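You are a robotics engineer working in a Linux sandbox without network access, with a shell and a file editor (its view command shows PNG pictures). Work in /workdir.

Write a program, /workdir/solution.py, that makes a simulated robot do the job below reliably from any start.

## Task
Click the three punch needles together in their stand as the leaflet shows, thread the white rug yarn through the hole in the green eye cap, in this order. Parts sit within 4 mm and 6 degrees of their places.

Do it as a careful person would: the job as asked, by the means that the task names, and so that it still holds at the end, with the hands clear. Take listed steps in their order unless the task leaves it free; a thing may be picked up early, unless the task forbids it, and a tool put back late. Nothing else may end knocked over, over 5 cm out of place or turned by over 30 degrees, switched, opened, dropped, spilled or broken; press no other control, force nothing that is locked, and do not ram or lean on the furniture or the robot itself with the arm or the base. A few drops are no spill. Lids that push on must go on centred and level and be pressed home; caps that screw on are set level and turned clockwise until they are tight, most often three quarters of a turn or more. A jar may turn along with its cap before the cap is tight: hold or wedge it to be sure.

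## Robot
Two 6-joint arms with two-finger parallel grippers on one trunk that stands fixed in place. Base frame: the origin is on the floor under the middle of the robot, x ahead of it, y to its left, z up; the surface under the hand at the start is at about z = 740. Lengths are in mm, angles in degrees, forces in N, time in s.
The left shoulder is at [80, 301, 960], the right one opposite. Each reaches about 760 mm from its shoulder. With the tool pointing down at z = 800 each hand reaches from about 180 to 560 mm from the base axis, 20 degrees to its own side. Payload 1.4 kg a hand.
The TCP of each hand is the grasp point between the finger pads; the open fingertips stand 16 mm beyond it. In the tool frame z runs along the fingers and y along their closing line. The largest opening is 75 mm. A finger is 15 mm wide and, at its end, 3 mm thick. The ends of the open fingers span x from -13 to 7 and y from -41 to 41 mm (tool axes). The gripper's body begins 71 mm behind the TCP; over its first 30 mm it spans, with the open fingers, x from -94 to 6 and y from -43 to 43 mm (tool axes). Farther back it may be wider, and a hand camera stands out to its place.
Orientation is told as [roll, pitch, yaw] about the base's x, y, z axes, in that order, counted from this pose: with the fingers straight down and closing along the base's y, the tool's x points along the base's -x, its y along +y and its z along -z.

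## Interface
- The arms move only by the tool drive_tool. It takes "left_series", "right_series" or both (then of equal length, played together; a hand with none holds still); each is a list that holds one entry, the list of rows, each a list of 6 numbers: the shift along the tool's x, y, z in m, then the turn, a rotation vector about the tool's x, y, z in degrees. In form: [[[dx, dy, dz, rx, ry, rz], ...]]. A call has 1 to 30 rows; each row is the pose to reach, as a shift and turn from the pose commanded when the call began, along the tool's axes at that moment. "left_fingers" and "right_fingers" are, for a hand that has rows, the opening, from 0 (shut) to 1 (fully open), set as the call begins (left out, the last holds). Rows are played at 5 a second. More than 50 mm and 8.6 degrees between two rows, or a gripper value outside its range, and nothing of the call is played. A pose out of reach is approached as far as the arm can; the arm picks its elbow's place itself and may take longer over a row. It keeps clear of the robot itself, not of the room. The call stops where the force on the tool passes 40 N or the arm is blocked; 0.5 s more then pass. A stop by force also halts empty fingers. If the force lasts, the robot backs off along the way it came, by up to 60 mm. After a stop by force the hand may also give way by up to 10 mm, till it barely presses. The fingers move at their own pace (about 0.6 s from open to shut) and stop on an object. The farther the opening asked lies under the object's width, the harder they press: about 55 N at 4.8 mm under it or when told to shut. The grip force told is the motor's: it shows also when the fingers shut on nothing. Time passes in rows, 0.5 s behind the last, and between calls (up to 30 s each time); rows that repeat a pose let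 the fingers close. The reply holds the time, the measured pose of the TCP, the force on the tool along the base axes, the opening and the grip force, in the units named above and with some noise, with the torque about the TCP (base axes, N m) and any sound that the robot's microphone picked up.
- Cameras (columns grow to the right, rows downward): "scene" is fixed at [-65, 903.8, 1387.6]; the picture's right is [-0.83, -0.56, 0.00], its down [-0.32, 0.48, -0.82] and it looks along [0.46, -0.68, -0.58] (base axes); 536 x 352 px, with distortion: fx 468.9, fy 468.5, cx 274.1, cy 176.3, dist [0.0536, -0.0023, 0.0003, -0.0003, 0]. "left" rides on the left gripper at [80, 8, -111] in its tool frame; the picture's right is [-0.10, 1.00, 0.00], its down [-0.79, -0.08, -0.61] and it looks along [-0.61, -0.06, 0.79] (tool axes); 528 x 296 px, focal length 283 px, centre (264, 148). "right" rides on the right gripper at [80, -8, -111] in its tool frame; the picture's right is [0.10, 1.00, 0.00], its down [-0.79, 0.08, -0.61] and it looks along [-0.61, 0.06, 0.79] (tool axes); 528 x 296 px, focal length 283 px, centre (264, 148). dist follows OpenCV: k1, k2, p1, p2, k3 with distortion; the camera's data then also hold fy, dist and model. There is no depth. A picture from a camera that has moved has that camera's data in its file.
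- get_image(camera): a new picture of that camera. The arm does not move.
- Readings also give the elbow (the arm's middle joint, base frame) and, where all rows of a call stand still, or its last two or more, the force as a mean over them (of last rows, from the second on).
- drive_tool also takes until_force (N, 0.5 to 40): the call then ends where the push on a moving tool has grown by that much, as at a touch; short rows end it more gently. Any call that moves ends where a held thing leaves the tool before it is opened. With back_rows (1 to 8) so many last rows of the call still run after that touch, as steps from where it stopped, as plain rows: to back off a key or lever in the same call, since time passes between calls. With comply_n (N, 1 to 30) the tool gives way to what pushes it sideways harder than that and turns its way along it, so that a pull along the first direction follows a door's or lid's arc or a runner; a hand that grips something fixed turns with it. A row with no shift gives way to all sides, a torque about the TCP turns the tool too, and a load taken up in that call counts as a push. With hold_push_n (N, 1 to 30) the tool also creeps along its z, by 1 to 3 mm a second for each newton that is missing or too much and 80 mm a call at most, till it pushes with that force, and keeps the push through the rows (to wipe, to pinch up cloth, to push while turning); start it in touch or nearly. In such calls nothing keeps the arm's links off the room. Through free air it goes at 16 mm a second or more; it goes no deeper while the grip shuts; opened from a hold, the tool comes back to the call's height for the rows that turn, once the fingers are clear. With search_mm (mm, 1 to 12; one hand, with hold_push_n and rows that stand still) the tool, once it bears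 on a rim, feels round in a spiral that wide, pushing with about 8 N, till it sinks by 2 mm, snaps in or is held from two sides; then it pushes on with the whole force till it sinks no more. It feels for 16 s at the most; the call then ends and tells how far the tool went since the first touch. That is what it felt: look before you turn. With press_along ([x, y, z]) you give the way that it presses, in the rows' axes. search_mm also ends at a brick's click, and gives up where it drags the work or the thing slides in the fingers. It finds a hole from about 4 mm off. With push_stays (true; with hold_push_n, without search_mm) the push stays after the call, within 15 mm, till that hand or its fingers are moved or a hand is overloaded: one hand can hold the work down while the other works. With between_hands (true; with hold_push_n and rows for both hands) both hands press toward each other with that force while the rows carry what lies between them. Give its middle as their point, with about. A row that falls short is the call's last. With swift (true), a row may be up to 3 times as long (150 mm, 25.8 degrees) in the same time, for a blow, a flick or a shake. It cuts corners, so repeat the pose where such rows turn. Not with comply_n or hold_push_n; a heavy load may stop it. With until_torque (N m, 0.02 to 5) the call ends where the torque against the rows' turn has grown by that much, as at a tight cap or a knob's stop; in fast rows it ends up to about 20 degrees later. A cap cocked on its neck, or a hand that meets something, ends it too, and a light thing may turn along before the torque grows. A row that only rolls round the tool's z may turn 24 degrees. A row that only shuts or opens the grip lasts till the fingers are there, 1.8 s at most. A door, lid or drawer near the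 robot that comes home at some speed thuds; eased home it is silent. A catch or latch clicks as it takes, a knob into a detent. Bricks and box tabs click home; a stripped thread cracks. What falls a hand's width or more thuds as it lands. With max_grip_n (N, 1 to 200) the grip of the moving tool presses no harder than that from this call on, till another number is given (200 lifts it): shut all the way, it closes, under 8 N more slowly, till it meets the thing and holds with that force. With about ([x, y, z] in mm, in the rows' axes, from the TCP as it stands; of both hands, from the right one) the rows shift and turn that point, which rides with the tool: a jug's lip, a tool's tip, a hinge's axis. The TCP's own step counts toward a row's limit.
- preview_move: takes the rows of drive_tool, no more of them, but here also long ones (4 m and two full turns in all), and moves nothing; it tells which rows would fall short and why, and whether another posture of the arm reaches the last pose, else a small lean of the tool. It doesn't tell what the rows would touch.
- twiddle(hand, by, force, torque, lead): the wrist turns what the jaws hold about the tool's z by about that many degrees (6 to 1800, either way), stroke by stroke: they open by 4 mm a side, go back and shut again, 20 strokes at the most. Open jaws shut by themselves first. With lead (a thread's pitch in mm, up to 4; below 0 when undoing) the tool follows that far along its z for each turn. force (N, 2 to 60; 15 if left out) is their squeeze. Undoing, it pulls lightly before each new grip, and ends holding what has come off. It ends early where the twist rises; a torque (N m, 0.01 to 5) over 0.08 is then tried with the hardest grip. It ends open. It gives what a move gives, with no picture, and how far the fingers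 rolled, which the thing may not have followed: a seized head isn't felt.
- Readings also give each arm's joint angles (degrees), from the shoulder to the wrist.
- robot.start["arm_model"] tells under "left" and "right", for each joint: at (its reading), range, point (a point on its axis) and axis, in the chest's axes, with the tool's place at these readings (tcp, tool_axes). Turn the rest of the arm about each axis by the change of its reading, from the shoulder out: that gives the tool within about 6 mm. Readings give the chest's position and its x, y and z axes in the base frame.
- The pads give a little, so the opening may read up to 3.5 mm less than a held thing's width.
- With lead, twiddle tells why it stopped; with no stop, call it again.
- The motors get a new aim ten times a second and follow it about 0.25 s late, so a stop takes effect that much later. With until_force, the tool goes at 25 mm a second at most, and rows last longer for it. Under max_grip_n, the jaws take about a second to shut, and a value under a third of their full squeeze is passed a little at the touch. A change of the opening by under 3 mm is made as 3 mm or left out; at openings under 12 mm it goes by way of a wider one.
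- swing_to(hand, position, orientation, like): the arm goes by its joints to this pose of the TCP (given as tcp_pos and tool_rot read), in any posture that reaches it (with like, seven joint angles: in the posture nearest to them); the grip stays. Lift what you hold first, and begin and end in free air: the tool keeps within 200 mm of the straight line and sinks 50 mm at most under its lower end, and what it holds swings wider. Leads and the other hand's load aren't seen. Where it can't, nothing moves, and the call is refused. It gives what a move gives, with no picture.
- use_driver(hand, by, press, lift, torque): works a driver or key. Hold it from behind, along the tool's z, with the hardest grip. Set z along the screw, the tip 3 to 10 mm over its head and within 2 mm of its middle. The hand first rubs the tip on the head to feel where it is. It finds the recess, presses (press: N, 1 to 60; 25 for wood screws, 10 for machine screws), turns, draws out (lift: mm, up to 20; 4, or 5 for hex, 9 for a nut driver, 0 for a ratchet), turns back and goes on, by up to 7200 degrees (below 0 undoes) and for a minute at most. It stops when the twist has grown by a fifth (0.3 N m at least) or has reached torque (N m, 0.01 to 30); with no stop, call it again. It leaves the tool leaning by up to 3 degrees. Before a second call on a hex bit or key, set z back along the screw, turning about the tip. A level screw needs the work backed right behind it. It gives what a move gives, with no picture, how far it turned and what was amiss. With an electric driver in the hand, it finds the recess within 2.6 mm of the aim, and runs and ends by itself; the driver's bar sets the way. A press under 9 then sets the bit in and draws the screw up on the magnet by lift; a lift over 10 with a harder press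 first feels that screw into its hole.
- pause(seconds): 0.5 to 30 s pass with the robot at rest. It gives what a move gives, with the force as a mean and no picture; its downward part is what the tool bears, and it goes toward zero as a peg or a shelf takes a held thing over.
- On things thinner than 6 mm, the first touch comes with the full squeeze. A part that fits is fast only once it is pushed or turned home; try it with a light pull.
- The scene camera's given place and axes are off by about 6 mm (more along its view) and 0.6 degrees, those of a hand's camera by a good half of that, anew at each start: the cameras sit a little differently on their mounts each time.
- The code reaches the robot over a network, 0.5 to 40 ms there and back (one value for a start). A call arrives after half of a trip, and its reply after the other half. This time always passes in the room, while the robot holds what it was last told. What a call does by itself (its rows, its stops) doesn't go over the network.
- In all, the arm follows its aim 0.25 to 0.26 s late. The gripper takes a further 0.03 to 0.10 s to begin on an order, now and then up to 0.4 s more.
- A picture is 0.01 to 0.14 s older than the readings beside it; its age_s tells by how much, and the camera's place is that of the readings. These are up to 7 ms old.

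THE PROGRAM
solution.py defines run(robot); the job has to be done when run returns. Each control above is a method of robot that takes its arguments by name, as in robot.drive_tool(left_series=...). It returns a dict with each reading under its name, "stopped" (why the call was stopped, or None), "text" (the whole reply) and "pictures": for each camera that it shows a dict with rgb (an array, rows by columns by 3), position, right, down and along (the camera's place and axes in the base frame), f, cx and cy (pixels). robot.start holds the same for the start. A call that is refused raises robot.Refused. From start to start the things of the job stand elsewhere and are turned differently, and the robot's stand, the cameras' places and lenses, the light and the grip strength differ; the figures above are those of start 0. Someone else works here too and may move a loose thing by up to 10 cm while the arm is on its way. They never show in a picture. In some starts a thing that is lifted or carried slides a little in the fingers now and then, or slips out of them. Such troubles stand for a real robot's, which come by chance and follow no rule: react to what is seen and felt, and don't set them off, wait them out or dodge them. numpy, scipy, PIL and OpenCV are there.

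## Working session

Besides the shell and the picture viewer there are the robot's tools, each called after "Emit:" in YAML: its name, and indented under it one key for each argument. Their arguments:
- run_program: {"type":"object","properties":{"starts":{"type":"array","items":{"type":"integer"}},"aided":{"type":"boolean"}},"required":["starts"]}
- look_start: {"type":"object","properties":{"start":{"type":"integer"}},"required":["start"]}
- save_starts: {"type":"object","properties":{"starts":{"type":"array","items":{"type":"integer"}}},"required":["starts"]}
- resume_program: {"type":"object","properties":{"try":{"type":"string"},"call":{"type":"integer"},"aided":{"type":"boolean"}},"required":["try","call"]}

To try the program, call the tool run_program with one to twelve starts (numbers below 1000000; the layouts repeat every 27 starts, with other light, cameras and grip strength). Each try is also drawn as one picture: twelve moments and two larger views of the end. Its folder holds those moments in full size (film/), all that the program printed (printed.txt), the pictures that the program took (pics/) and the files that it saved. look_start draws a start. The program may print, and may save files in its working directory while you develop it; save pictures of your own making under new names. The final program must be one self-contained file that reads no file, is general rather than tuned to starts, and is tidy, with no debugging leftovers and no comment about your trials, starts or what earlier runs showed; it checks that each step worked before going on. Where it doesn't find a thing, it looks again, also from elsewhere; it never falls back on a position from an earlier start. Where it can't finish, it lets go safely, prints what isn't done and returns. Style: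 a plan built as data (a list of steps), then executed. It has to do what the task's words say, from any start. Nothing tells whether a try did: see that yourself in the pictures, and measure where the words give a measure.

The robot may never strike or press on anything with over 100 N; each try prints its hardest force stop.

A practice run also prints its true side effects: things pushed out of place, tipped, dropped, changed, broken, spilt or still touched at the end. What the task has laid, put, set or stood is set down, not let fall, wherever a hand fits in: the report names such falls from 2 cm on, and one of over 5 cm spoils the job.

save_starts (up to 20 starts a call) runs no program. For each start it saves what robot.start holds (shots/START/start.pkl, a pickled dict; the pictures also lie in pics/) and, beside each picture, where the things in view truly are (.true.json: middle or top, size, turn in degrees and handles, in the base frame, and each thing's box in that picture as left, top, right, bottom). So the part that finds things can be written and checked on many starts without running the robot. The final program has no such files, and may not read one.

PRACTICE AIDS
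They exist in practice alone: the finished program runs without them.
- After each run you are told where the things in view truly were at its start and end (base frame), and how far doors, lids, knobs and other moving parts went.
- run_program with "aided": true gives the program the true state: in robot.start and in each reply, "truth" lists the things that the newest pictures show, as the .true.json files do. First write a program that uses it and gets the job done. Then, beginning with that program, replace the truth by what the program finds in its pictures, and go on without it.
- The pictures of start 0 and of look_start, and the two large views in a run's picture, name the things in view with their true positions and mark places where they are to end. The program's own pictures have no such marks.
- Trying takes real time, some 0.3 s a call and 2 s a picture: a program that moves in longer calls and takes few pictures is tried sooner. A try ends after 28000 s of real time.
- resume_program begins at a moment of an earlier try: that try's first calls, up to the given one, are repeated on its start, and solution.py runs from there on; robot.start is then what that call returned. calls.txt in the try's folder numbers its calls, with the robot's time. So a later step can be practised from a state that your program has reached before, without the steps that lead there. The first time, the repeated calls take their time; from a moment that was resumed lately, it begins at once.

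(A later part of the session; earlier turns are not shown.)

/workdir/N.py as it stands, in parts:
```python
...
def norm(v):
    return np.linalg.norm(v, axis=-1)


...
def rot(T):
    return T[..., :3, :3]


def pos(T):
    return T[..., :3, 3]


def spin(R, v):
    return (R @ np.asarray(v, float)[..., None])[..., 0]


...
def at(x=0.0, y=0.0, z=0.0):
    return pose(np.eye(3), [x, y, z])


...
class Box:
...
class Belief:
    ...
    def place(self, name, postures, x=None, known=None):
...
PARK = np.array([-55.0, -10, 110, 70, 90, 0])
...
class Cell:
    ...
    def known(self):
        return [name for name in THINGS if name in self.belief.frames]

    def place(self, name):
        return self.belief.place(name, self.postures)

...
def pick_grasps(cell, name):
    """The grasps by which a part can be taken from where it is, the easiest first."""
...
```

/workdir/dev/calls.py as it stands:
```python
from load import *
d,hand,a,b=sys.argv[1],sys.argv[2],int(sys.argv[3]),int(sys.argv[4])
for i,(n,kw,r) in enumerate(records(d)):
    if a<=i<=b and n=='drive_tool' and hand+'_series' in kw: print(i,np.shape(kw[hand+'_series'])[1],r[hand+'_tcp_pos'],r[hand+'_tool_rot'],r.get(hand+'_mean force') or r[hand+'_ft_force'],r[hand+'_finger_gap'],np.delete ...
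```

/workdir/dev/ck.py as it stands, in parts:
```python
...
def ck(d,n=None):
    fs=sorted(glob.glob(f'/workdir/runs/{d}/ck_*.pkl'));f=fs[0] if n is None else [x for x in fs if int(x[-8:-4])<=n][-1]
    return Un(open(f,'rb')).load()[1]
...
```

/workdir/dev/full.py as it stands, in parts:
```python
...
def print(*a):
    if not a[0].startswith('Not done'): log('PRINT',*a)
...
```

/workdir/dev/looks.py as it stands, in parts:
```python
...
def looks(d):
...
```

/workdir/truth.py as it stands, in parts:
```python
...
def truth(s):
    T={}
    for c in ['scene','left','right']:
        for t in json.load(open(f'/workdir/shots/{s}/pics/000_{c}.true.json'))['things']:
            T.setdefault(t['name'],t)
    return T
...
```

View /workdir/v/m.png

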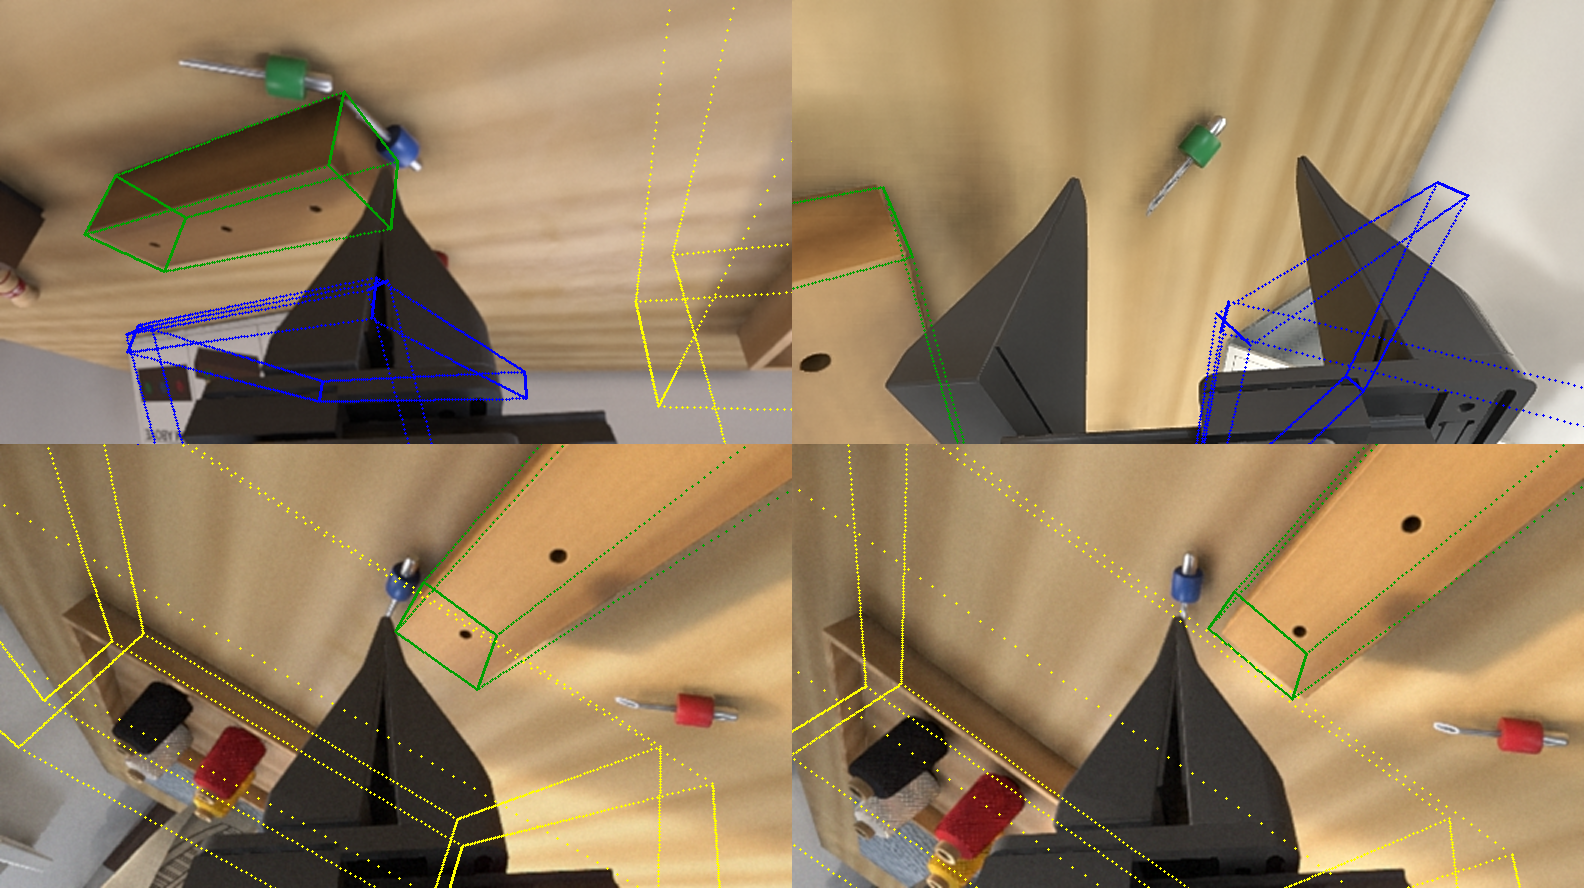

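```bash
cd /workdir && cat dev/t_reach.py; cat truth.py; cat src/p8_a_furniture.py | sed -n 60,160p
```

```text
from t_why import *
def one(d):
    c=cell_of(d);out=[]
    say=lambda g:f'{g[0].score:.2f} {g[0].hand[0]} w{g[0].grip.width} d{g[0].grip.depth} k{g[0].grip.skew} p{g[0].pitch} r{g[0].roll:.0f}' if g else '---'
    for n in PARTS:
        if n not in c.known(): out.append(f'{n} ?');continue
        t=time.time();g=pick_grasps(c,n)
        feet=[carry(c.place("stand"),[*HOLES[k],0]) for k in COLOURS if not n.startswith(k) or n.endswith('cap')]
        with c.supposing([Rod(f,f+110*UP,14) for f in feet]): l=pick_grasps(c,n) if not n.endswith('point') else g
        s=g[0].score if g else 0;sl=l[0].score if l else 0
        if min(s,sl)<.2: out.append(f'{n} {pos(c.place(n))[:2].round()} {say(g)} later {sl:.2f} {time.time()-t:.0f}s')
    return '\n   '.join([d]+out)
if __name__=='__main__':
    from multiprocessing import Pool
    for o in Pool(2).imap(one,[a.split('/')[-1] for a in sys.argv[1:]]): print(o)
import json,pickle,numpy as np
def truth(s):
    T={}
    for c in ['scene','left','right']:
        for t in json.load(open(f'/workdir/shots/{s}/pics/000_{c}.true.json'))['things']:
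            T.setdefault(t['name'],t)
    return T
def start(s): return pickle.load(open(f'/workdir/shots/{s}/start.pkl','rb'))
    for scale in (1, 0.7, 0.5, 0.3, 0.2):
        trials = best + rng.normal(size=(40, len(best))) * sizes * scale * (np.arange(40) > 0)[:, None]
        scores = score(trials)
        best = trials[scores.argmax()]
    return best, scores.max()


def match_plan(maps, points, weights, yaws, rng, allowed=True):
    """The level pose at which a pattern of points, with weights(yaw) for each map, fits best, and its score."""
    reach = int(norm(points).max() / PLAN_STEP) + 2
    best = (-math.inf,)
    for yaw in yaws:
        kernel = np.zeros((2 * reach + 1, 2 * reach + 1, maps.shape[2]), np.float32)
        columns, rows = np.round(points @ about(2, yaw)[:2, :2].T / PLAN_STEP).astype(int).T + reach
        np.add.at(kernel, (rows, columns), weights(yaw))
        fit = sum(cv2.filter2D(maps[..., k], -1, kernel[..., k], borderType=cv2.BORDER_CONSTANT)
                  for k in range(maps.shape[2])) * allowed
        best = max(best, (fit.max(), *PLAN.reshape(-1, 2)[fit.argmax()], yaw))

    def score(trials):
        spots = points @ np.swapaxes(about(2, trials[:, 2])[:, :2, :2], 1, 2) + trials[:, None, :2]
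        values = lookup(maps, (spots - PLAN_CORNER) / PLAN_STEP).reshape(len(trials), len(points), -1)
        return np.sum(values * weights(best[3]), (1, 2))

    (x, y, yaw), fit = polish(score, best[1:], [2, 2, 1.5], rng)
    return pose(about(2, yaw), [x, y, TABLE]), fit


def spot_leaflet(pictures, rng):
    """The middle of the leaflet's foot, with x pointing behind it: pale inside its corners, wood outside."""
    across, back = (grid.ravel() for grid in np.meshgrid(np.arange(-235.0, 236, 5), np.arange(-27.5, 30, 5)))
    inside = (back > 0) & (np.abs(across) < LEAFLET_WIDTH / 2)
    weight = np.where(inside, 1, -1) * np.where(np.abs(np.abs(across) - LEAFLET_WIDTH / 2) < 26, 3, 1) / (8 + np.abs(back))
    return match_plan(pale_plan(pictures, TABLE)[..., None], np.column_stack([back, across]),
                      lambda yaw: weight[:, None] / np.abs(weight).sum(), range(-60, 61, 3), rng, PLAN[..., 0] > 450)


def leaflet_shapes(foot):
    sheet = foot @ pose(about(1, LEAFLET_LEAN), np.zeros(3))
    return [Box(sheet @ at(15, 0, LEAFLET_LENGTH / 2), np.array([36, LEAFLET_WIDTH + 16, LEAFLET_LENGTH + 12])),
            Box(foot @ at(205, 0, 0), np.array([400, LEAFLET_WIDTH + 16, 40]))]


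def mark_border(cell, spots):
    """Other people's things stand farther left than any spot where one of the job has been: low at first, then higher."""
    cell.border = max(cell.border, *np.array(spots)[:, 1])
    cell.furniture["beyond"] = [Box(at(650, cell.border + gap + 200, TABLE), np.array([600, 400, 2 * height]))
                                for gap, height in ((62, 56), (110, 110))]


def spot_board(pictures, size, dotted, shapes, rng):
    """A wooden board by the edges of its top and the row of dots on it."""
    sides = [(np.linspace(-length / 2, length / 2, int(length / 3)), side * width / 2, k)
             for k, (length, width) in enumerate((size[:2], size[1::-1])) for side in (-1, 1)]
    rim = np.array([((a, b), (b, a))[k] + (90 * (1 - k),) for run, b, k in sides for a in run])
    dots = np.array([(x, 0) for x in (-PEG_SPACING, 0, PEG_SPACING)])

    def weights(yaw):
        edges = heading(2 * (rim[:, 2] + yaw)) * (1 + (rim[:, 2:] == 0))
        return np.vstack([edges / np.sum(norm(edges)), np.tile([0, 0, dotted / 3], (3, 1))])

    allowed = INLAND & (np.min([shape.distance(plan_points(TABLE + 5)) for shape in shapes], 0) > 15)
    maps = edge_plan(pictures, TABLE + size[2], shapes)
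    return match_plan(maps, np.vstack([rim[:, :2], dots]), weights, range(0, 180, 3), rng, allowed)


def spot_skein(pictures, shapes, rng):
    """The skein by its plan at half its height: pale inside, wood round it."""
    pale = np.minimum(pale_plan(pictures, TABLE + 35), pale_plan(pictures, TABLE + 50))
    length, width, _ = SKEIN_SIZE
    points = np.array(list(itertools.product(np.arange(-100.0, 101, 5), repeat=2)))
    out = np.hypot(np.maximum(np.abs(points[:, 0]) - (length - width) / 2, 0), points[:, 1]) - width / 2
    inside, outside = points[out < -3], points[(out > 5) & (out < 25)]
    weights = np.concatenate([np.full((len(some), 1), sign / len(some)) for some, sign in ((inside, 0.5), (outside, -0.5))])
    allowed = np.min([shape.distance(plan_points(TABLE + 35)) for shape in shapes], 0) > 25
    return match_plan(pale[..., None], np.vstack([inside, outside]), lambda yaw: weights, range(0, 180, 10), rng, allowed)


def spot_furniture(cell, pictures):
    """Find what the arms must keep off."""
    furniture, solid = {}, [STAND.shape(cell.place("stand"))]
    foot, fit = spot_leaflet(pictures, cell.rng)
    furniture["leaflet"] = leaflet_shapes(foot)
    solid += furniture["leaflet"]
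    place, fit1 = spot_skein(pictures, solid, cell.rng)
    furniture["skein"] = [Box(place @ at(z=SKEIN_SIZE[2] / 2), SKEIN_SIZE + 6)]
    solid += furniture["skein"]
    place, fit2 = spot_board(pictures, BLOCK_SIZE, 1.0, solid, cell.rng)
    furniture["point block"] = [Box(place @ at(z=BLOCK_SIZE[2] / 2), BLOCK_SIZE + [2, 2, 0])]
    solid += furniture["point block"]
    place, fit3 = spot_board(pictures, REST_SIZE, 0.0, solid, cell.rng)
    furniture["handle rest"] = [Box(place @ at(z=REST_SIZE[2] / 2), REST_SIZE + [2, 2, 0])]
    furniture["handle rest"] += [Rod(carry(place, [x, 0, 0]), carry(place, [x, 0, PEG_TOP - 5]), 6)
                                 for x in (-PEG_SPACING, 0, PEG_SPACING)]
    cell.fits = fit, fit1, fit2, fit3
    return furniture
```

Emit:
save_starts:
  starts: [28,37,41]

```text
shots/28: start.pkl, pics/000_scene.true.json, pics/000_right.true.json, pics/000_left.true.json
shots/37: start.pkl, pics/000_scene.true.json, pics/000_right.true.json, pics/000_left.true.json
shots/41: start.pkl, pics/000_scene.true.json, pics/000_right.true.json, pics/000_left.true.json
```

```bash
cd /workdir && python3 - <<'EOF'
from truth import *
np.set_printoptions(linewidth=200,suppress=True,precision=0)
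for a,b in ((1,28),(10,37),(14,41)):
    A,B=truth(a),truth(b)
    print(a,b,[(n[:12],np.round(np.subtract(A[n]['centre'],B[n]['centre'])).tolist(),round(A[n]['yaw']-B[n]['yaw'])) for n in A if n in B and ('point' in n or 'stand' in n or 'yarn' in n)])
print({k:{a:b for a,b in v.items() if a in('centre','size','yaw','tilt')} for k,v in truth(10).items() if 'needle' not in k and 'cap' not in k})
for s in range(27):
    T=truth(s);b=T.get('point block') or [v for k,v in T.items() if 'block' in k][0];c=np.array(b['centre']);y=np.radians(b['yaw']);R=np.array([[np.cos(y),-np.sin(y)],[np.sin(y),np.cos(y)]])
    print(s,'block',c[:2],round(b['yaw']),*[(k[0],(np.array(T[k]['centre'])[:2]-c[:2]).round().astype(int).tolist(),round(T[k]['yaw']),round(T[k]['tilt'])) for k in T if k.endswith('point')])
EOF
```

```text
Traceback (most recent call last):
  File "<stdin>", line 5, in <module>
KeyError: 'yaw'
```

```bash
cd /workdir && python3 - <<'EOF'
from truth import *
np.set_printoptions(linewidth=200,suppress=True,precision=0)
for a,b in ((1,28),(10,37),(14,41)):
    A,B=truth(a),truth(b)
    print(a,b,[(n[:12],np.round(np.subtract(A[n]['centre'],B[n]['centre']))[:2].astype(int).tolist()) for n in A if n in B and 'centre' in A[n] and ('point' in n or 'stand' in n or 'yarn' in n)])
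print({k:{a:b for a,b in v.items() if a in('centre','size','yaw','tilt')} for k,v in truth(10).items() if 'needle' not in k and 'cap' not in k})
for s in range(27):
    T=truth(s);b=[v for k,v in T.items() if 'block' in k][0];c=np.array(b['centre'])
    print(s,'block',c[:2],round(b['yaw']),*[(k[0],(np.array(T[k]['centre'])[:2]-c[:2]).round().astype(int).tolist(),round(T[k].get('yaw',0)),round(T[k].get('tilt',0))) for k in T if k.endswith('point')])
EOF
```

```text
1 28 [('needle stand', [0, 0]), ('red needle p', [0, 0]), ('blue needle ', [0, 0]), ('green needle', [0, 0]), ('white rug ya', [0, 0])]
10 37 [('needle stand', [0, 0]), ('blue needle ', [0, 0]), ('green needle', [0, 0]), ('white rug ya', [0, 0]), ('point block', [0, 0])]
14 41 [('needle stand', [0, -1]), ('red needle p', [0, 0]), ('blue needle ', [0, 0]), ('green needle', [0, 0]), ('white rug ya', [0, 0]), ('point block', [0, 0])]
{'white rug yarn': {'centre': [590.0, -313.0, 746.0]}, 'handle rest': {'centre': [531.0, -200.0, 750.0], 'size': [160.0, 60.0, 21.0], 'yaw': -90.0, 'tilt': 0}, 'point block': {'centre': [553.0, 240.0, 760.0], 'size': [160.0, 48.0, 40.0], 'yaw': -86.0, 'tilt': 0}, 'rug wool skein': {'centre': [620.0, -369.0, 776.0], 'size': [147.0, 78.0, 70.0], 'yaw': -167.0, 'tilt': 128}}
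0 block [481. 405.] -90 ('r', [1, 195], 48, 90) ('b', [-110, -208], 162, 90) ('g', [-68, 59], -56, 90)Traceback (most recent call last):
  File "<stdin>", line 8, in <module>
IndexError: list index out of range
```

```bash
cd /workdir && cat > dev/t_shove.py <<'EOF'
from t_why import *
def cases():
  for d,k,n in (('035_start10',68,'blue point'),('035_start14',23,'green point'),('035_start1',70,'blue point'),('035_start1',83,'blue point')):
    for kk,nn,cell,p,T in looks(d):
        if kk==k+1: break
    c=ck(d,9999);c.belief=cell.belief;c.furniture=cell.furniture;c.clicked=set()
    for a in c.arms.values(): a.motor=PARK.copy();a.belief=c.belief;a.bumps=[]
    yield d,c,n
say=lambda g:f'{g[0].score:.2f} {g[0].hand[0]} w{g[0].grip.width} d{g[0].grip.depth} k{g[0].grip.skew} p{g[0].pitch}' if g else '---'
if __name__=='__main__':
  for d,c,n in cases():
    b=c.furniture['point block'][0];print(d,n,say(pick_grasps(c,n)),[(m,pos(c.place(m))[:2].round().tolist()) for m in c.known() if norm(pos(c.place(m))-pos(b.place))<150])
    for v in ((40,0),(-40,0),(0,40),(0,-40)):
        c.furniture['point block']=[Box(b.place@at(*v,0),b.size)];t=time.time()
        print('   ',spin(rot(b.place),[*v,0]).round(),say(pick_grasps(c,n)),round(time.time()-t,1))
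    c.furniture['point block']=[];print('    none',say(pick_grasps(c,n)))
EOF
export OMP_NUM_THREADS=1 OPENBLAS_NUM_THREADS=1; cd dev; timeout 550 python3 t_shove.py 2>&1 | cut -c1-220
```

```text
035_start10 blue point --- [('blue point', [552.0, 330.0]), ('green point', [502.0, 305.0]), ('red cap', [679.0, 303.0])]
    [-3. 40.  0.] --- 2.7
    [  3. -40.   0.] 0.50 l w15.5 d6 k0 p115 0.1
    [-40.  -3.   0.] 0.46 l w15.5 d6 k0 p103 0.1
    [40.  3.  0.] 0.40 l w3 d6 k0 p115 0.2
    none 0.50 l w15.5 d6 k0 p115
035_start14 green point --- [('blue point', [461.0, 301.0])]
    [ 1. 40.  0.] 0.01 l w3 d3 k15 p137 2.6
    [ -1. -40.   0.] 0.01 l w3 d4 k-45 p137 2.7
    [-40.   1.   0.] 0.08 l w3 d4 k0 p137 2.1
    [40. -1.  0.] 0.02 l w3 d4 k-30 p137 2.5
    none 0.08 l w3 d4 k0 p137
035_start1 blue point 0.04 l w3 d4 k-45 p-49 [('red point', [487.0, 453.0]), ('blue point', [641.0, 485.0])]
    [ 3. 40.  0.] --- 2.7
    [ -3. -40.   0.] 0.17 l w15.5 d6 k-45 p-49 0.9
    [-40.   3.   0.] 0.09 l w3 d3 k0 p-65 2.1
    [40. -3.  0.] 0.04 l w3 d4 k0 p-77 2.6
    none 0.16 l w15.5 d6 k-30 p-43
035_start1 blue point 0.04 l w3 d4 k0 p-90 [('red point', [487.0, 453.0]), ('blue point', [654.0, 493.0])]
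    [ 3. 40.  0.] --- 2.5
    [ -3. -40.   0.] 0.07 l w3 d3 k0 p-77 2.2
    [-40.   3.   0.] 0.07 l w3 d3 k0 p-77 2.2
    [40. -3.  0.] 0.04 l w3 d4 k0 p-90 2.6
    none 0.07 l w3 d3 k0 p-77
```

```bash
cd /workdir && grep -h -A6 ">close_on .* w3 " runs/03[345]_*/log.txt | grep -v "checkpoint" | cut -c1-135 | grep -v "^--" | awk '!/fingers l [1-9]/' | head -60; cd dev; python3 calls.py 035_start1 left 268 284
```

```text
    >close_on blue point left p-77 r115 s0.06 w3 o11 d4 k0 [call 264]
      look 94 l found 1 missed [] blue point: 26/40 moved 0.3 err [-0.6  0.6  0.1] tilt 90/90 yaw 6 z 748
      look 95 l found 1 missed [] blue point: 13/23 moved 0.1 err [-0.6  0.6  0.1] tilt 90/90 yaw 6 z 748
      fingers l 0 -> 0.0 f [-0.9  0.1  0.5]
    look 96 l found 0 missed ['blue point'] blue point: - moved 0.0 err [-31.    0.9  47.6] tilt 90/90 yaw -179 z 748
  >lay_down blue point [call 283]
    >close_on blue point left p-49 r100 s0.06 w3 o29 d4 k-45 [call 329]
      look 114 l found 1 missed [] blue point: 28/35 moved 0.3 err [-0.7  0.6  0. ] tilt 90/90 yaw -179 z 748
      look 115 l found 0 missed [] blue point: - moved 0.0 err [-0.7  0.6  0. ] tilt 90/90 yaw -179 z 748
      fingers l 0 -> 2.2 f [ 0.2 -0.4  1.8]
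    TROUBLE the left arm stopped short
  TROUBLE the left arm stopped short
    >close_on blue point left p-49 r90 s0.15 w3 o22 d6 k-30 [call 370]
      look 126 l found 1 missed [] blue point: 24/36 moved 0.1 err [-0.3  0.8  0. ] tilt 90/90 yaw 142 z 748
      look 127 l found 0 missed [] blue point: - moved 0.0 err [-0.3  0.8  0. ] tilt 90/90 yaw 142 z 748
      fingers l 0 -> 2.6 f [-5.8 -2.   0.6]
    look 128 l found 0 missed ['blue point'] blue point: - moved 0.6 err [-0.3  1.6  1.8] tilt 90/77 yaw 128 z 791
  >lay_down blue point [call 385]
    >close_on blue point left p-49 r85 s0.05 w3 o29 d4 k-45 [call 221]
      look 72 l found 0 missed [] blue point: - moved 0.0 err [ 2.9 -1.5  0.1] tilt 90/90 yaw 6 z 748
      look 73 l found 0 missed [] blue point: - moved 0.0 err [ 3.9 -1.5  0.1] tilt 90/90 yaw 7 z 748
      fingers l 0 -> 0.0 f [-2.1 -0.4  1. ]
    look 74 l found 0 missed ['blue point'] blue point: - moved 0.5 err [-12.4  -8.8  46.7] tilt 90/90 yaw -157 z 748
  >lay_down blue point [call 236]
    >close_on blue point left p-90 r115 s0.05 w3 o11 d4 k0 [call 265]
      look 85 l found 1 missed [] blue point: 53/69 moved 0.6 err [ 4.3 -1.8 -0. ] tilt 90/90 yaw -157 z 748
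      look 86 l found 1 missed [] blue point: 45/67 moved 0.0 err [ 4.3 -1.7 -0.1] tilt 90/90 yaw -157 z 748
      fingers l 0 -> 0.0 f [2.4 1.4 1.7]
    look 87 l found 0 missed ['blue point'] blue point: - moved 0.0 err [23.3  7.1 53.3] tilt 90/90 yaw 23 z 748
  >lay_down blue point [call 284]
    >close_on blue point left p-90 r110 s0.01 w3 o11 d3 k0 [call 341]
      look 107 l found 1 missed [] blue point: 40/54 moved 0.6 err [ 4.  -0.6 -0. ] tilt 90/90 yaw 23 z 748
      look 108 l found 0 missed ['blue point'] blue point: - moved 0.0 err [ 2.  -1.6  1. ] tilt 90/81 yaw 21 z 747
      fingers l 0 -> 0.0 f [2.9 1.2 0.6]
    look 109 l found 0 missed ['blue point'] blue point: - moved 0.0 err [-7.6 -3.7 52.7] tilt 90/90 yaw 34 z 748
  >lay_down blue point [call 359]
    >close_on blue point left p-90 r115 s0.03 w3 o16 d3 k-15 [call 405]
      look 127 l found 1 missed [] blue point: 55/70 moved 0.1 err [ 3.5 -1.  -0. ] tilt 90/90 yaw 34 z 748
      look 128 l found 1 missed [] blue point: 37/57 moved 0.1 err [ 3.6 -1.  -0. ] tilt 90/90 yaw 34 z 748
      fingers l 0 -> 2.6 f [-4.6 -2.5  1.1]
    look 129 l found 1 missed [] blue point: 33/48 moved 0.9 err [ 2.5 -2.   1.3] tilt 89/87 yaw 5 z 792
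  >lay_down blue point [call 420]
    >close_on red point left p-77 r125 s0.03 w3 o11 d3 k0 [call 127]
      look 45 l found 1 missed [] red point: 53/61 moved 0.1 err [0.7 0.1 0.1] tilt 90/90 yaw 173 z 748
      look 46 l found 1 missed [] red point: 39/46 moved 0.0 err [0.7 0.1 0.1] tilt 90/90 yaw 173 z 748
      fingers l 0 -> 2.3 f [-0.4 -0.4  2.3]
    look 47 l found 1 missed [] red point: 39/45 moved 0.5 err [ 0.5 -0.1  0.1] tilt 87/90 yaw 173 z 790
  >lay_down red point [call 139]
    >close_on red point left p137 r270 s0.18 w3 o29 d6 k45 [call 139]
      look 49 l found 1 missed [] red point: 58/62 moved 0.3 err [ 1.5 -2.8 -0. ] tilt 91/90 yaw -144 z 748
      look 50 l found 1 missed [] red point: 49/55 moved 0.1 err [ 1.4 -2.8  0. ] tilt 91/90 yaw -144 z 748
      fingers l 0 -> 2.5 f [0.  0.2 1.6]
    look 51 l found 0 missed [] red point: - moved 0.4 err [-6.4 -1.6 -0.2] tilt 92/93 yaw -88 z 790
  >lay_down red point [call 153]
    >close_on red point left p-65 r105 s0.14 w3 o11 d4 k0 [call 205]
      look 67 l found 3 missed [] red point: 28/31 moved 0.3 err [-0.2 -0.1  0.1] tilt 90/90 yaw -71 z 748
      look 68 l found 2 missed [] red point: - moved 0.1 err [-0.2 -0.1  0.1] tilt 90/90 yaw -71 z 748
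      fingers l 0 -> 2.5 f [-1.7 -0.2  0.8]
    look 69 l found 3 missed [] red point: 42/48 moved 0.6 err [ 0.2  0.  -0.4] tilt 82/89 yaw -73 z 792
  >lay_down red point [call 219]
268 2 [652.1, 524.5, 813.7] [-28.3, -0.3, 113.2] [-4.5, -2.56, -0.33] 10.9 [-25  70  40  42  90  88] 
270 6 [653.6, 525.4, 780.0] [-28.6, -0.1, 113.7] [-6.5, -2.4, 1.2] 10.9 [-25  72  42  36  90  89] 
271 2 [653.6, 525.4, 780.0] [-28.6, -0.1, 113.7] [-6.2, -2.88, 0.9] 10.9 [-25  72  42  36  90  89] 
273 4 [661.8, 529.4, 781.3] [-30.7, -0.3, 113.5] [-5.3, -2.7, 2.0] 10.9 [-25  73  41  35  90  89] 
274 2 [661.7, 529.6, 781.5] [-30.8, -0.3, 113.5] [-2.5, -1.39, 1.29] 10.9 [-25  73  41  35  90  89] 
275 1 [658.1, 529.9, 773.9] [-29.8, -0.5, 114.1] [-2.1, -1.3, 1.0] 10.9 [-25  74  42  35  90  89] 
276 1 [657.4, 528.4, 770.8] [-29.9, 0.0, 113.5] [7.6, 3.8, 2.5] 10.9 [-25  74  43  34  89  89] 
277 1 [657.6, 528.4, 775.7] [-29.9, -0.1, 113.4] [-7.7, -3.6, 0.3] 10.9 [-25  73  42  34  89  89] 
278 1 [656.7, 528.5, 774.1] [-29.5, 0.2, 113.8] [-0.3, 1.0, 0.1] 10.9 [-25  74  42  35  89  89] 
279 1 [655.3, 527.4, 769.9] [-29.4, -0.1, 113.1] [-5.5, -2.0, 2.1] 10.9 [-25  74  43  34  89  88] 
280 1 [655.6, 527.2, 767.5] [-29.5, 0.0, 113.1] [2.39, 1.39, 1.67] 0.0 [-25  74  43  34  89  88] 
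281 2 [655.5, 527.2, 767.5] [-29.5, 0.0, 113.1] [3.13, 1.33, 1.72] 0.0 [-25  74  43  34  89  88] 
282 7 [659.5, 529.2, 823.7] [-30.4, 0.0, 113.2] [3.0, 1.3, -1.1] 0.0 [-25  70  38  42  89  88] 
283 2 [659.5, 529.1, 823.5] [-30.4, 0.0, 113.2] [0.48, 0.17, -1.57] 0.0 [-25  70  38  42  89  88] 
```

```bash
cd /workdir && python3 - <<'EOF'
from truth import *
for s in range(27):
    T=truth(s);b=T.get('point block');row=[]
    for c in ('red','blue','green'):
        t=T.get(c+' needle point')
        if t is None: row.append(c[0]+' ?');continue
        p=np.array(t['centre'])[:2];r=np.hypot(*(p-[80,301]))
        if b:
            y=np.radians(b['yaw']);l=(p-b['centre'][:2])@np.array([[np.cos(y),-np.sin(y)],[np.sin(y),np.cos(y)]]);g=np.hypot(*np.maximum(abs(l)-[80,24],0))
        else: g=-1
        row.append(f"{c[0]} ({p[0]:.0f},{p[1]:.0f}) r{r:.0f} gap{g:.0f}"+('*' if r>590 or 0<=g<22 else ''))
    print(s,b and b['centre'][:2],*row,sep=' | ')
EOF
grep -n "def joint_room" -A10 src/p1_geom.py; grep -n "LIMITS\|RANGE" src/p1_geom.py | head
```

```text
0 | [481.0, 405.0] | r (482,600) r501 gap115 | b (371,197) r309 gap154 | g (413,464) r371 gap44
1 | None | r (506,464) r456 gap-1 | b (653,502) r607 gap-1* | g (425,331) r346 gap-1
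2 | [581.0, 355.0] | r (567,187) r500 gap88 | b (594,211) r522 gap64 | g (652,135) r596 gap148*
3 | [531.0, 405.0] | r (449,394) r381 gap58 | b (399,370) r326 gap108 | g (611,508) r570 gap61
4 | [531.0, 405.0] | r (581,202) r511 gap126 | b (453,92) r428 gap239 | g (317,534) r332 gap196
5 | [481.0, 455.0] | r (316,458) r283 gap141 | b (554,544) r533 gap50 | g (253,390) r195 gap204
6 | [481.0, 355.0] | r (630,407) r560 gap125 | b (323,397) r261 gap134 | g (387,350) r311 gap70
7 | [490.0, 338.0] | r (390,322) r311 gap76 | b (364,70) r366 gap214 | g (517,316) r437 gap3*
8 | [588.0, 399.0] | r (695,449) r633 gap85* | b (565,529) r536 gap51 | g (459,296) r379 gap110
9 | [481.0, 405.0] | r (314,345) r238 gap143 | b (378,435) r327 gap79 | g (591,242) r514 gap120
10 | [553.0, 240.0] | r ? | b (546,327) r467 gap7* | g (499,294) r419 gap26
11 | [481.0, 355.0] | r (622,71) r589 gap235 | b (537,379) r464 gap32 | g (312,505) r309 gap161
12 | [481.0, 455.0] | r (328,576) r370 gap135 | b (346,595) r396 gap126 | g (574,233) r499 gap158
13 | [495.0, 427.0] | r (606,441) r544 gap83 | b (434,387) r364 gap29 | g (490,568) r489 gap58
14 | [581.0, 355.0] | r (686,212) r613 gap103* | b (450,301) r370 gap107 | g (721,421) r652 gap116*
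15 | [581.0, 405.0] | r (628,142) r571 gap184 | b (429,278) r350 gap136 | g (489,380) r417 gap68
16 | [531.0, 305.0] | r (350,238) r277 gap157 | b (452,345) r375 gap55 | g (448,241) r373 gap59
17 | [531.0, 355.0] | r (369,186) r311 gap164 | b (382,289) r302 gap125 | g (457,485) r420 gap71
18 | [531.0, 455.0] | r (487,520) r462 gap20* | b (420,160) r368 gap232 | g (311,526) r322 gap196
19 | [481.0, 455.0] | r (309,388) r245 gap148 | b (375,431) r322 gap82 | g (431,619) r474 gap88
20 | [531.0, 505.0] | r (497,487) r457 gap10* | b (571,163) r510 gap262 | g (392,567) r410 gap115
21 | [531.0, 305.0] | r (566,406) r497 gap24 | b (474,267) r395 gap33 | g (451,224) r379 gap56
22 | [481.0, 455.0] | r (293,511) r299 gap164 | b (572,268) r493 gap126 | g (424,506) r400 gap33
23 | [581.0, 455.0] | r (707,236) r630 gap172* | b (433,384) r363 gap124 | g (559,271) r480 gap104
24 | [429.0, 366.0] | r (368,210) r302 gap85 | b (429,367) r355 gap0* | g (568,253) r490 gap133
25 | [531.0, 505.0] | r (573,512) r536 gap18* | b (607,235) r531 gap197 | g (607,424) r541 gap52
26 | [498.0, 481.0] | r (576,456) r520 gap58 | b (329,559) r359 gap161 | g (289,546) r322 gap195
211:def joint_room(q):
212-    """Degrees left to the nearest joint limit or to a stretched or folded wrist or elbow."""
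213-    low = np.maximum(JOINT_LOW, [-110, -60, 27, -88, 8, -118])
214-    high = np.minimum(JOINT_HIGH, [110, 118, 170, 88, 172, 118])
215-    return np.nan_to_num(np.minimum((q - low) * [1, 1, 0.5, 1, 1, 1], high - q).min(-1), nan=-99.0)
```

```bash
cd /workdir; wc -l src/*; cat build.py; cat dev/ed.py; ls dev | tr '\n' ' '
```

```text
    14 src/p0_head.py
   215 src/p1_geom.py
   124 src/p2_room.py
   328 src/p3_sight.py
    91 src/p4_things.py
   132 src/p5_belief.py
   189 src/p6_arm.py
   287 src/p7_cell.py
   155 src/p8_a_furniture.py
   347 src/p8_survey.py
   220 src/p9_grasps.py
   296 src/pa_steps.py
   210 src/pb_yarn.py
   346 src/pc_thread.py
   141 src/pd_plan.py
  3095 total
import glob,sys,re
def source(upto=None):
    return '\n\n'.join(open(f).read().rstrip('\n')+'\n' for f in sorted(glob.glob('/workdir/src/p*.py')))
if __name__=='__main__':
    src=source()
    open('/workdir/N.py','w').write(src)
    if len(sys.argv)>1 and sys.argv[1]=='final': open('/workdir/solution.py','w').write(src)
    elif len(sys.argv)>1: open('/workdir/solution.py','w').write(src+'\n\n'+open('/workdir/dev/rec.py').read()+'\n\n'+'\n\n'.join(open(f).read() for f in sys.argv[1:]))
import os; os.chdir("/workdir")
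def sub(f,a,b,n=1):
    f=f if '/' in f else 'src/'+[x for x in __import__('os').listdir('src') if x.startswith(f)][0]
    s=open(f).read();assert a in s,(f,a);open(f,'w').write(s.replace(a,b,n))
def between(f,a,b,new):
    f=f if '/' in f else 'src/'+[x for x in __import__('os').listdir('src') if x.startswith(f)][0]
    s=open(f).read();i=s.index(a);j=s.index(b,i+1) if b else len(s);open(f,'w').write(s[:i]+new+s[j:])
band.py body.py cal1.py cal2.py cal3.py cal4.py cal5.py cal6.py cal7.py calib.py calls.py ck.py crops.py ed.py exp1.py exp2.py exp3.py exp4.py exp5.py exp6.py fake.py fine.py fine2.py fine3.py fine4.py full.py load.py looks.py push.py rec.py stiff.py stiff2.py survey.py synth.py t_a.py t_aim.py t_b.py t_bev.py t_bev2.py t_block.py t_body.py t_c.py t_cast.py t_cast2.py t_confirm.py t_confirm2.py t_confirm3.py t_d.py t_e.py t_evid.py t_eye.py t_eye2.py t_eye3.py t_eyes.py t_eyeviews.py t_feed.py t_feed2.py t_feed3.py t_feeds.py t_find.py t_furn.py t_green.py t_lead.py t_leaf.py t_meet.py t_miss.py t_miss2.py t_mosaic.py t_mount.py t_mount2.py t_pinch.py t_pinches.py t_plan.py t_reach.py t_roll.py t_roll2.py t_roll3.py t_roll4.py t_shove.py t_trace.py t_why.py t_why2.py t_y2.py t_yarn.py t_z.py trace.py x_play.py ylib.py ymont.py 
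```

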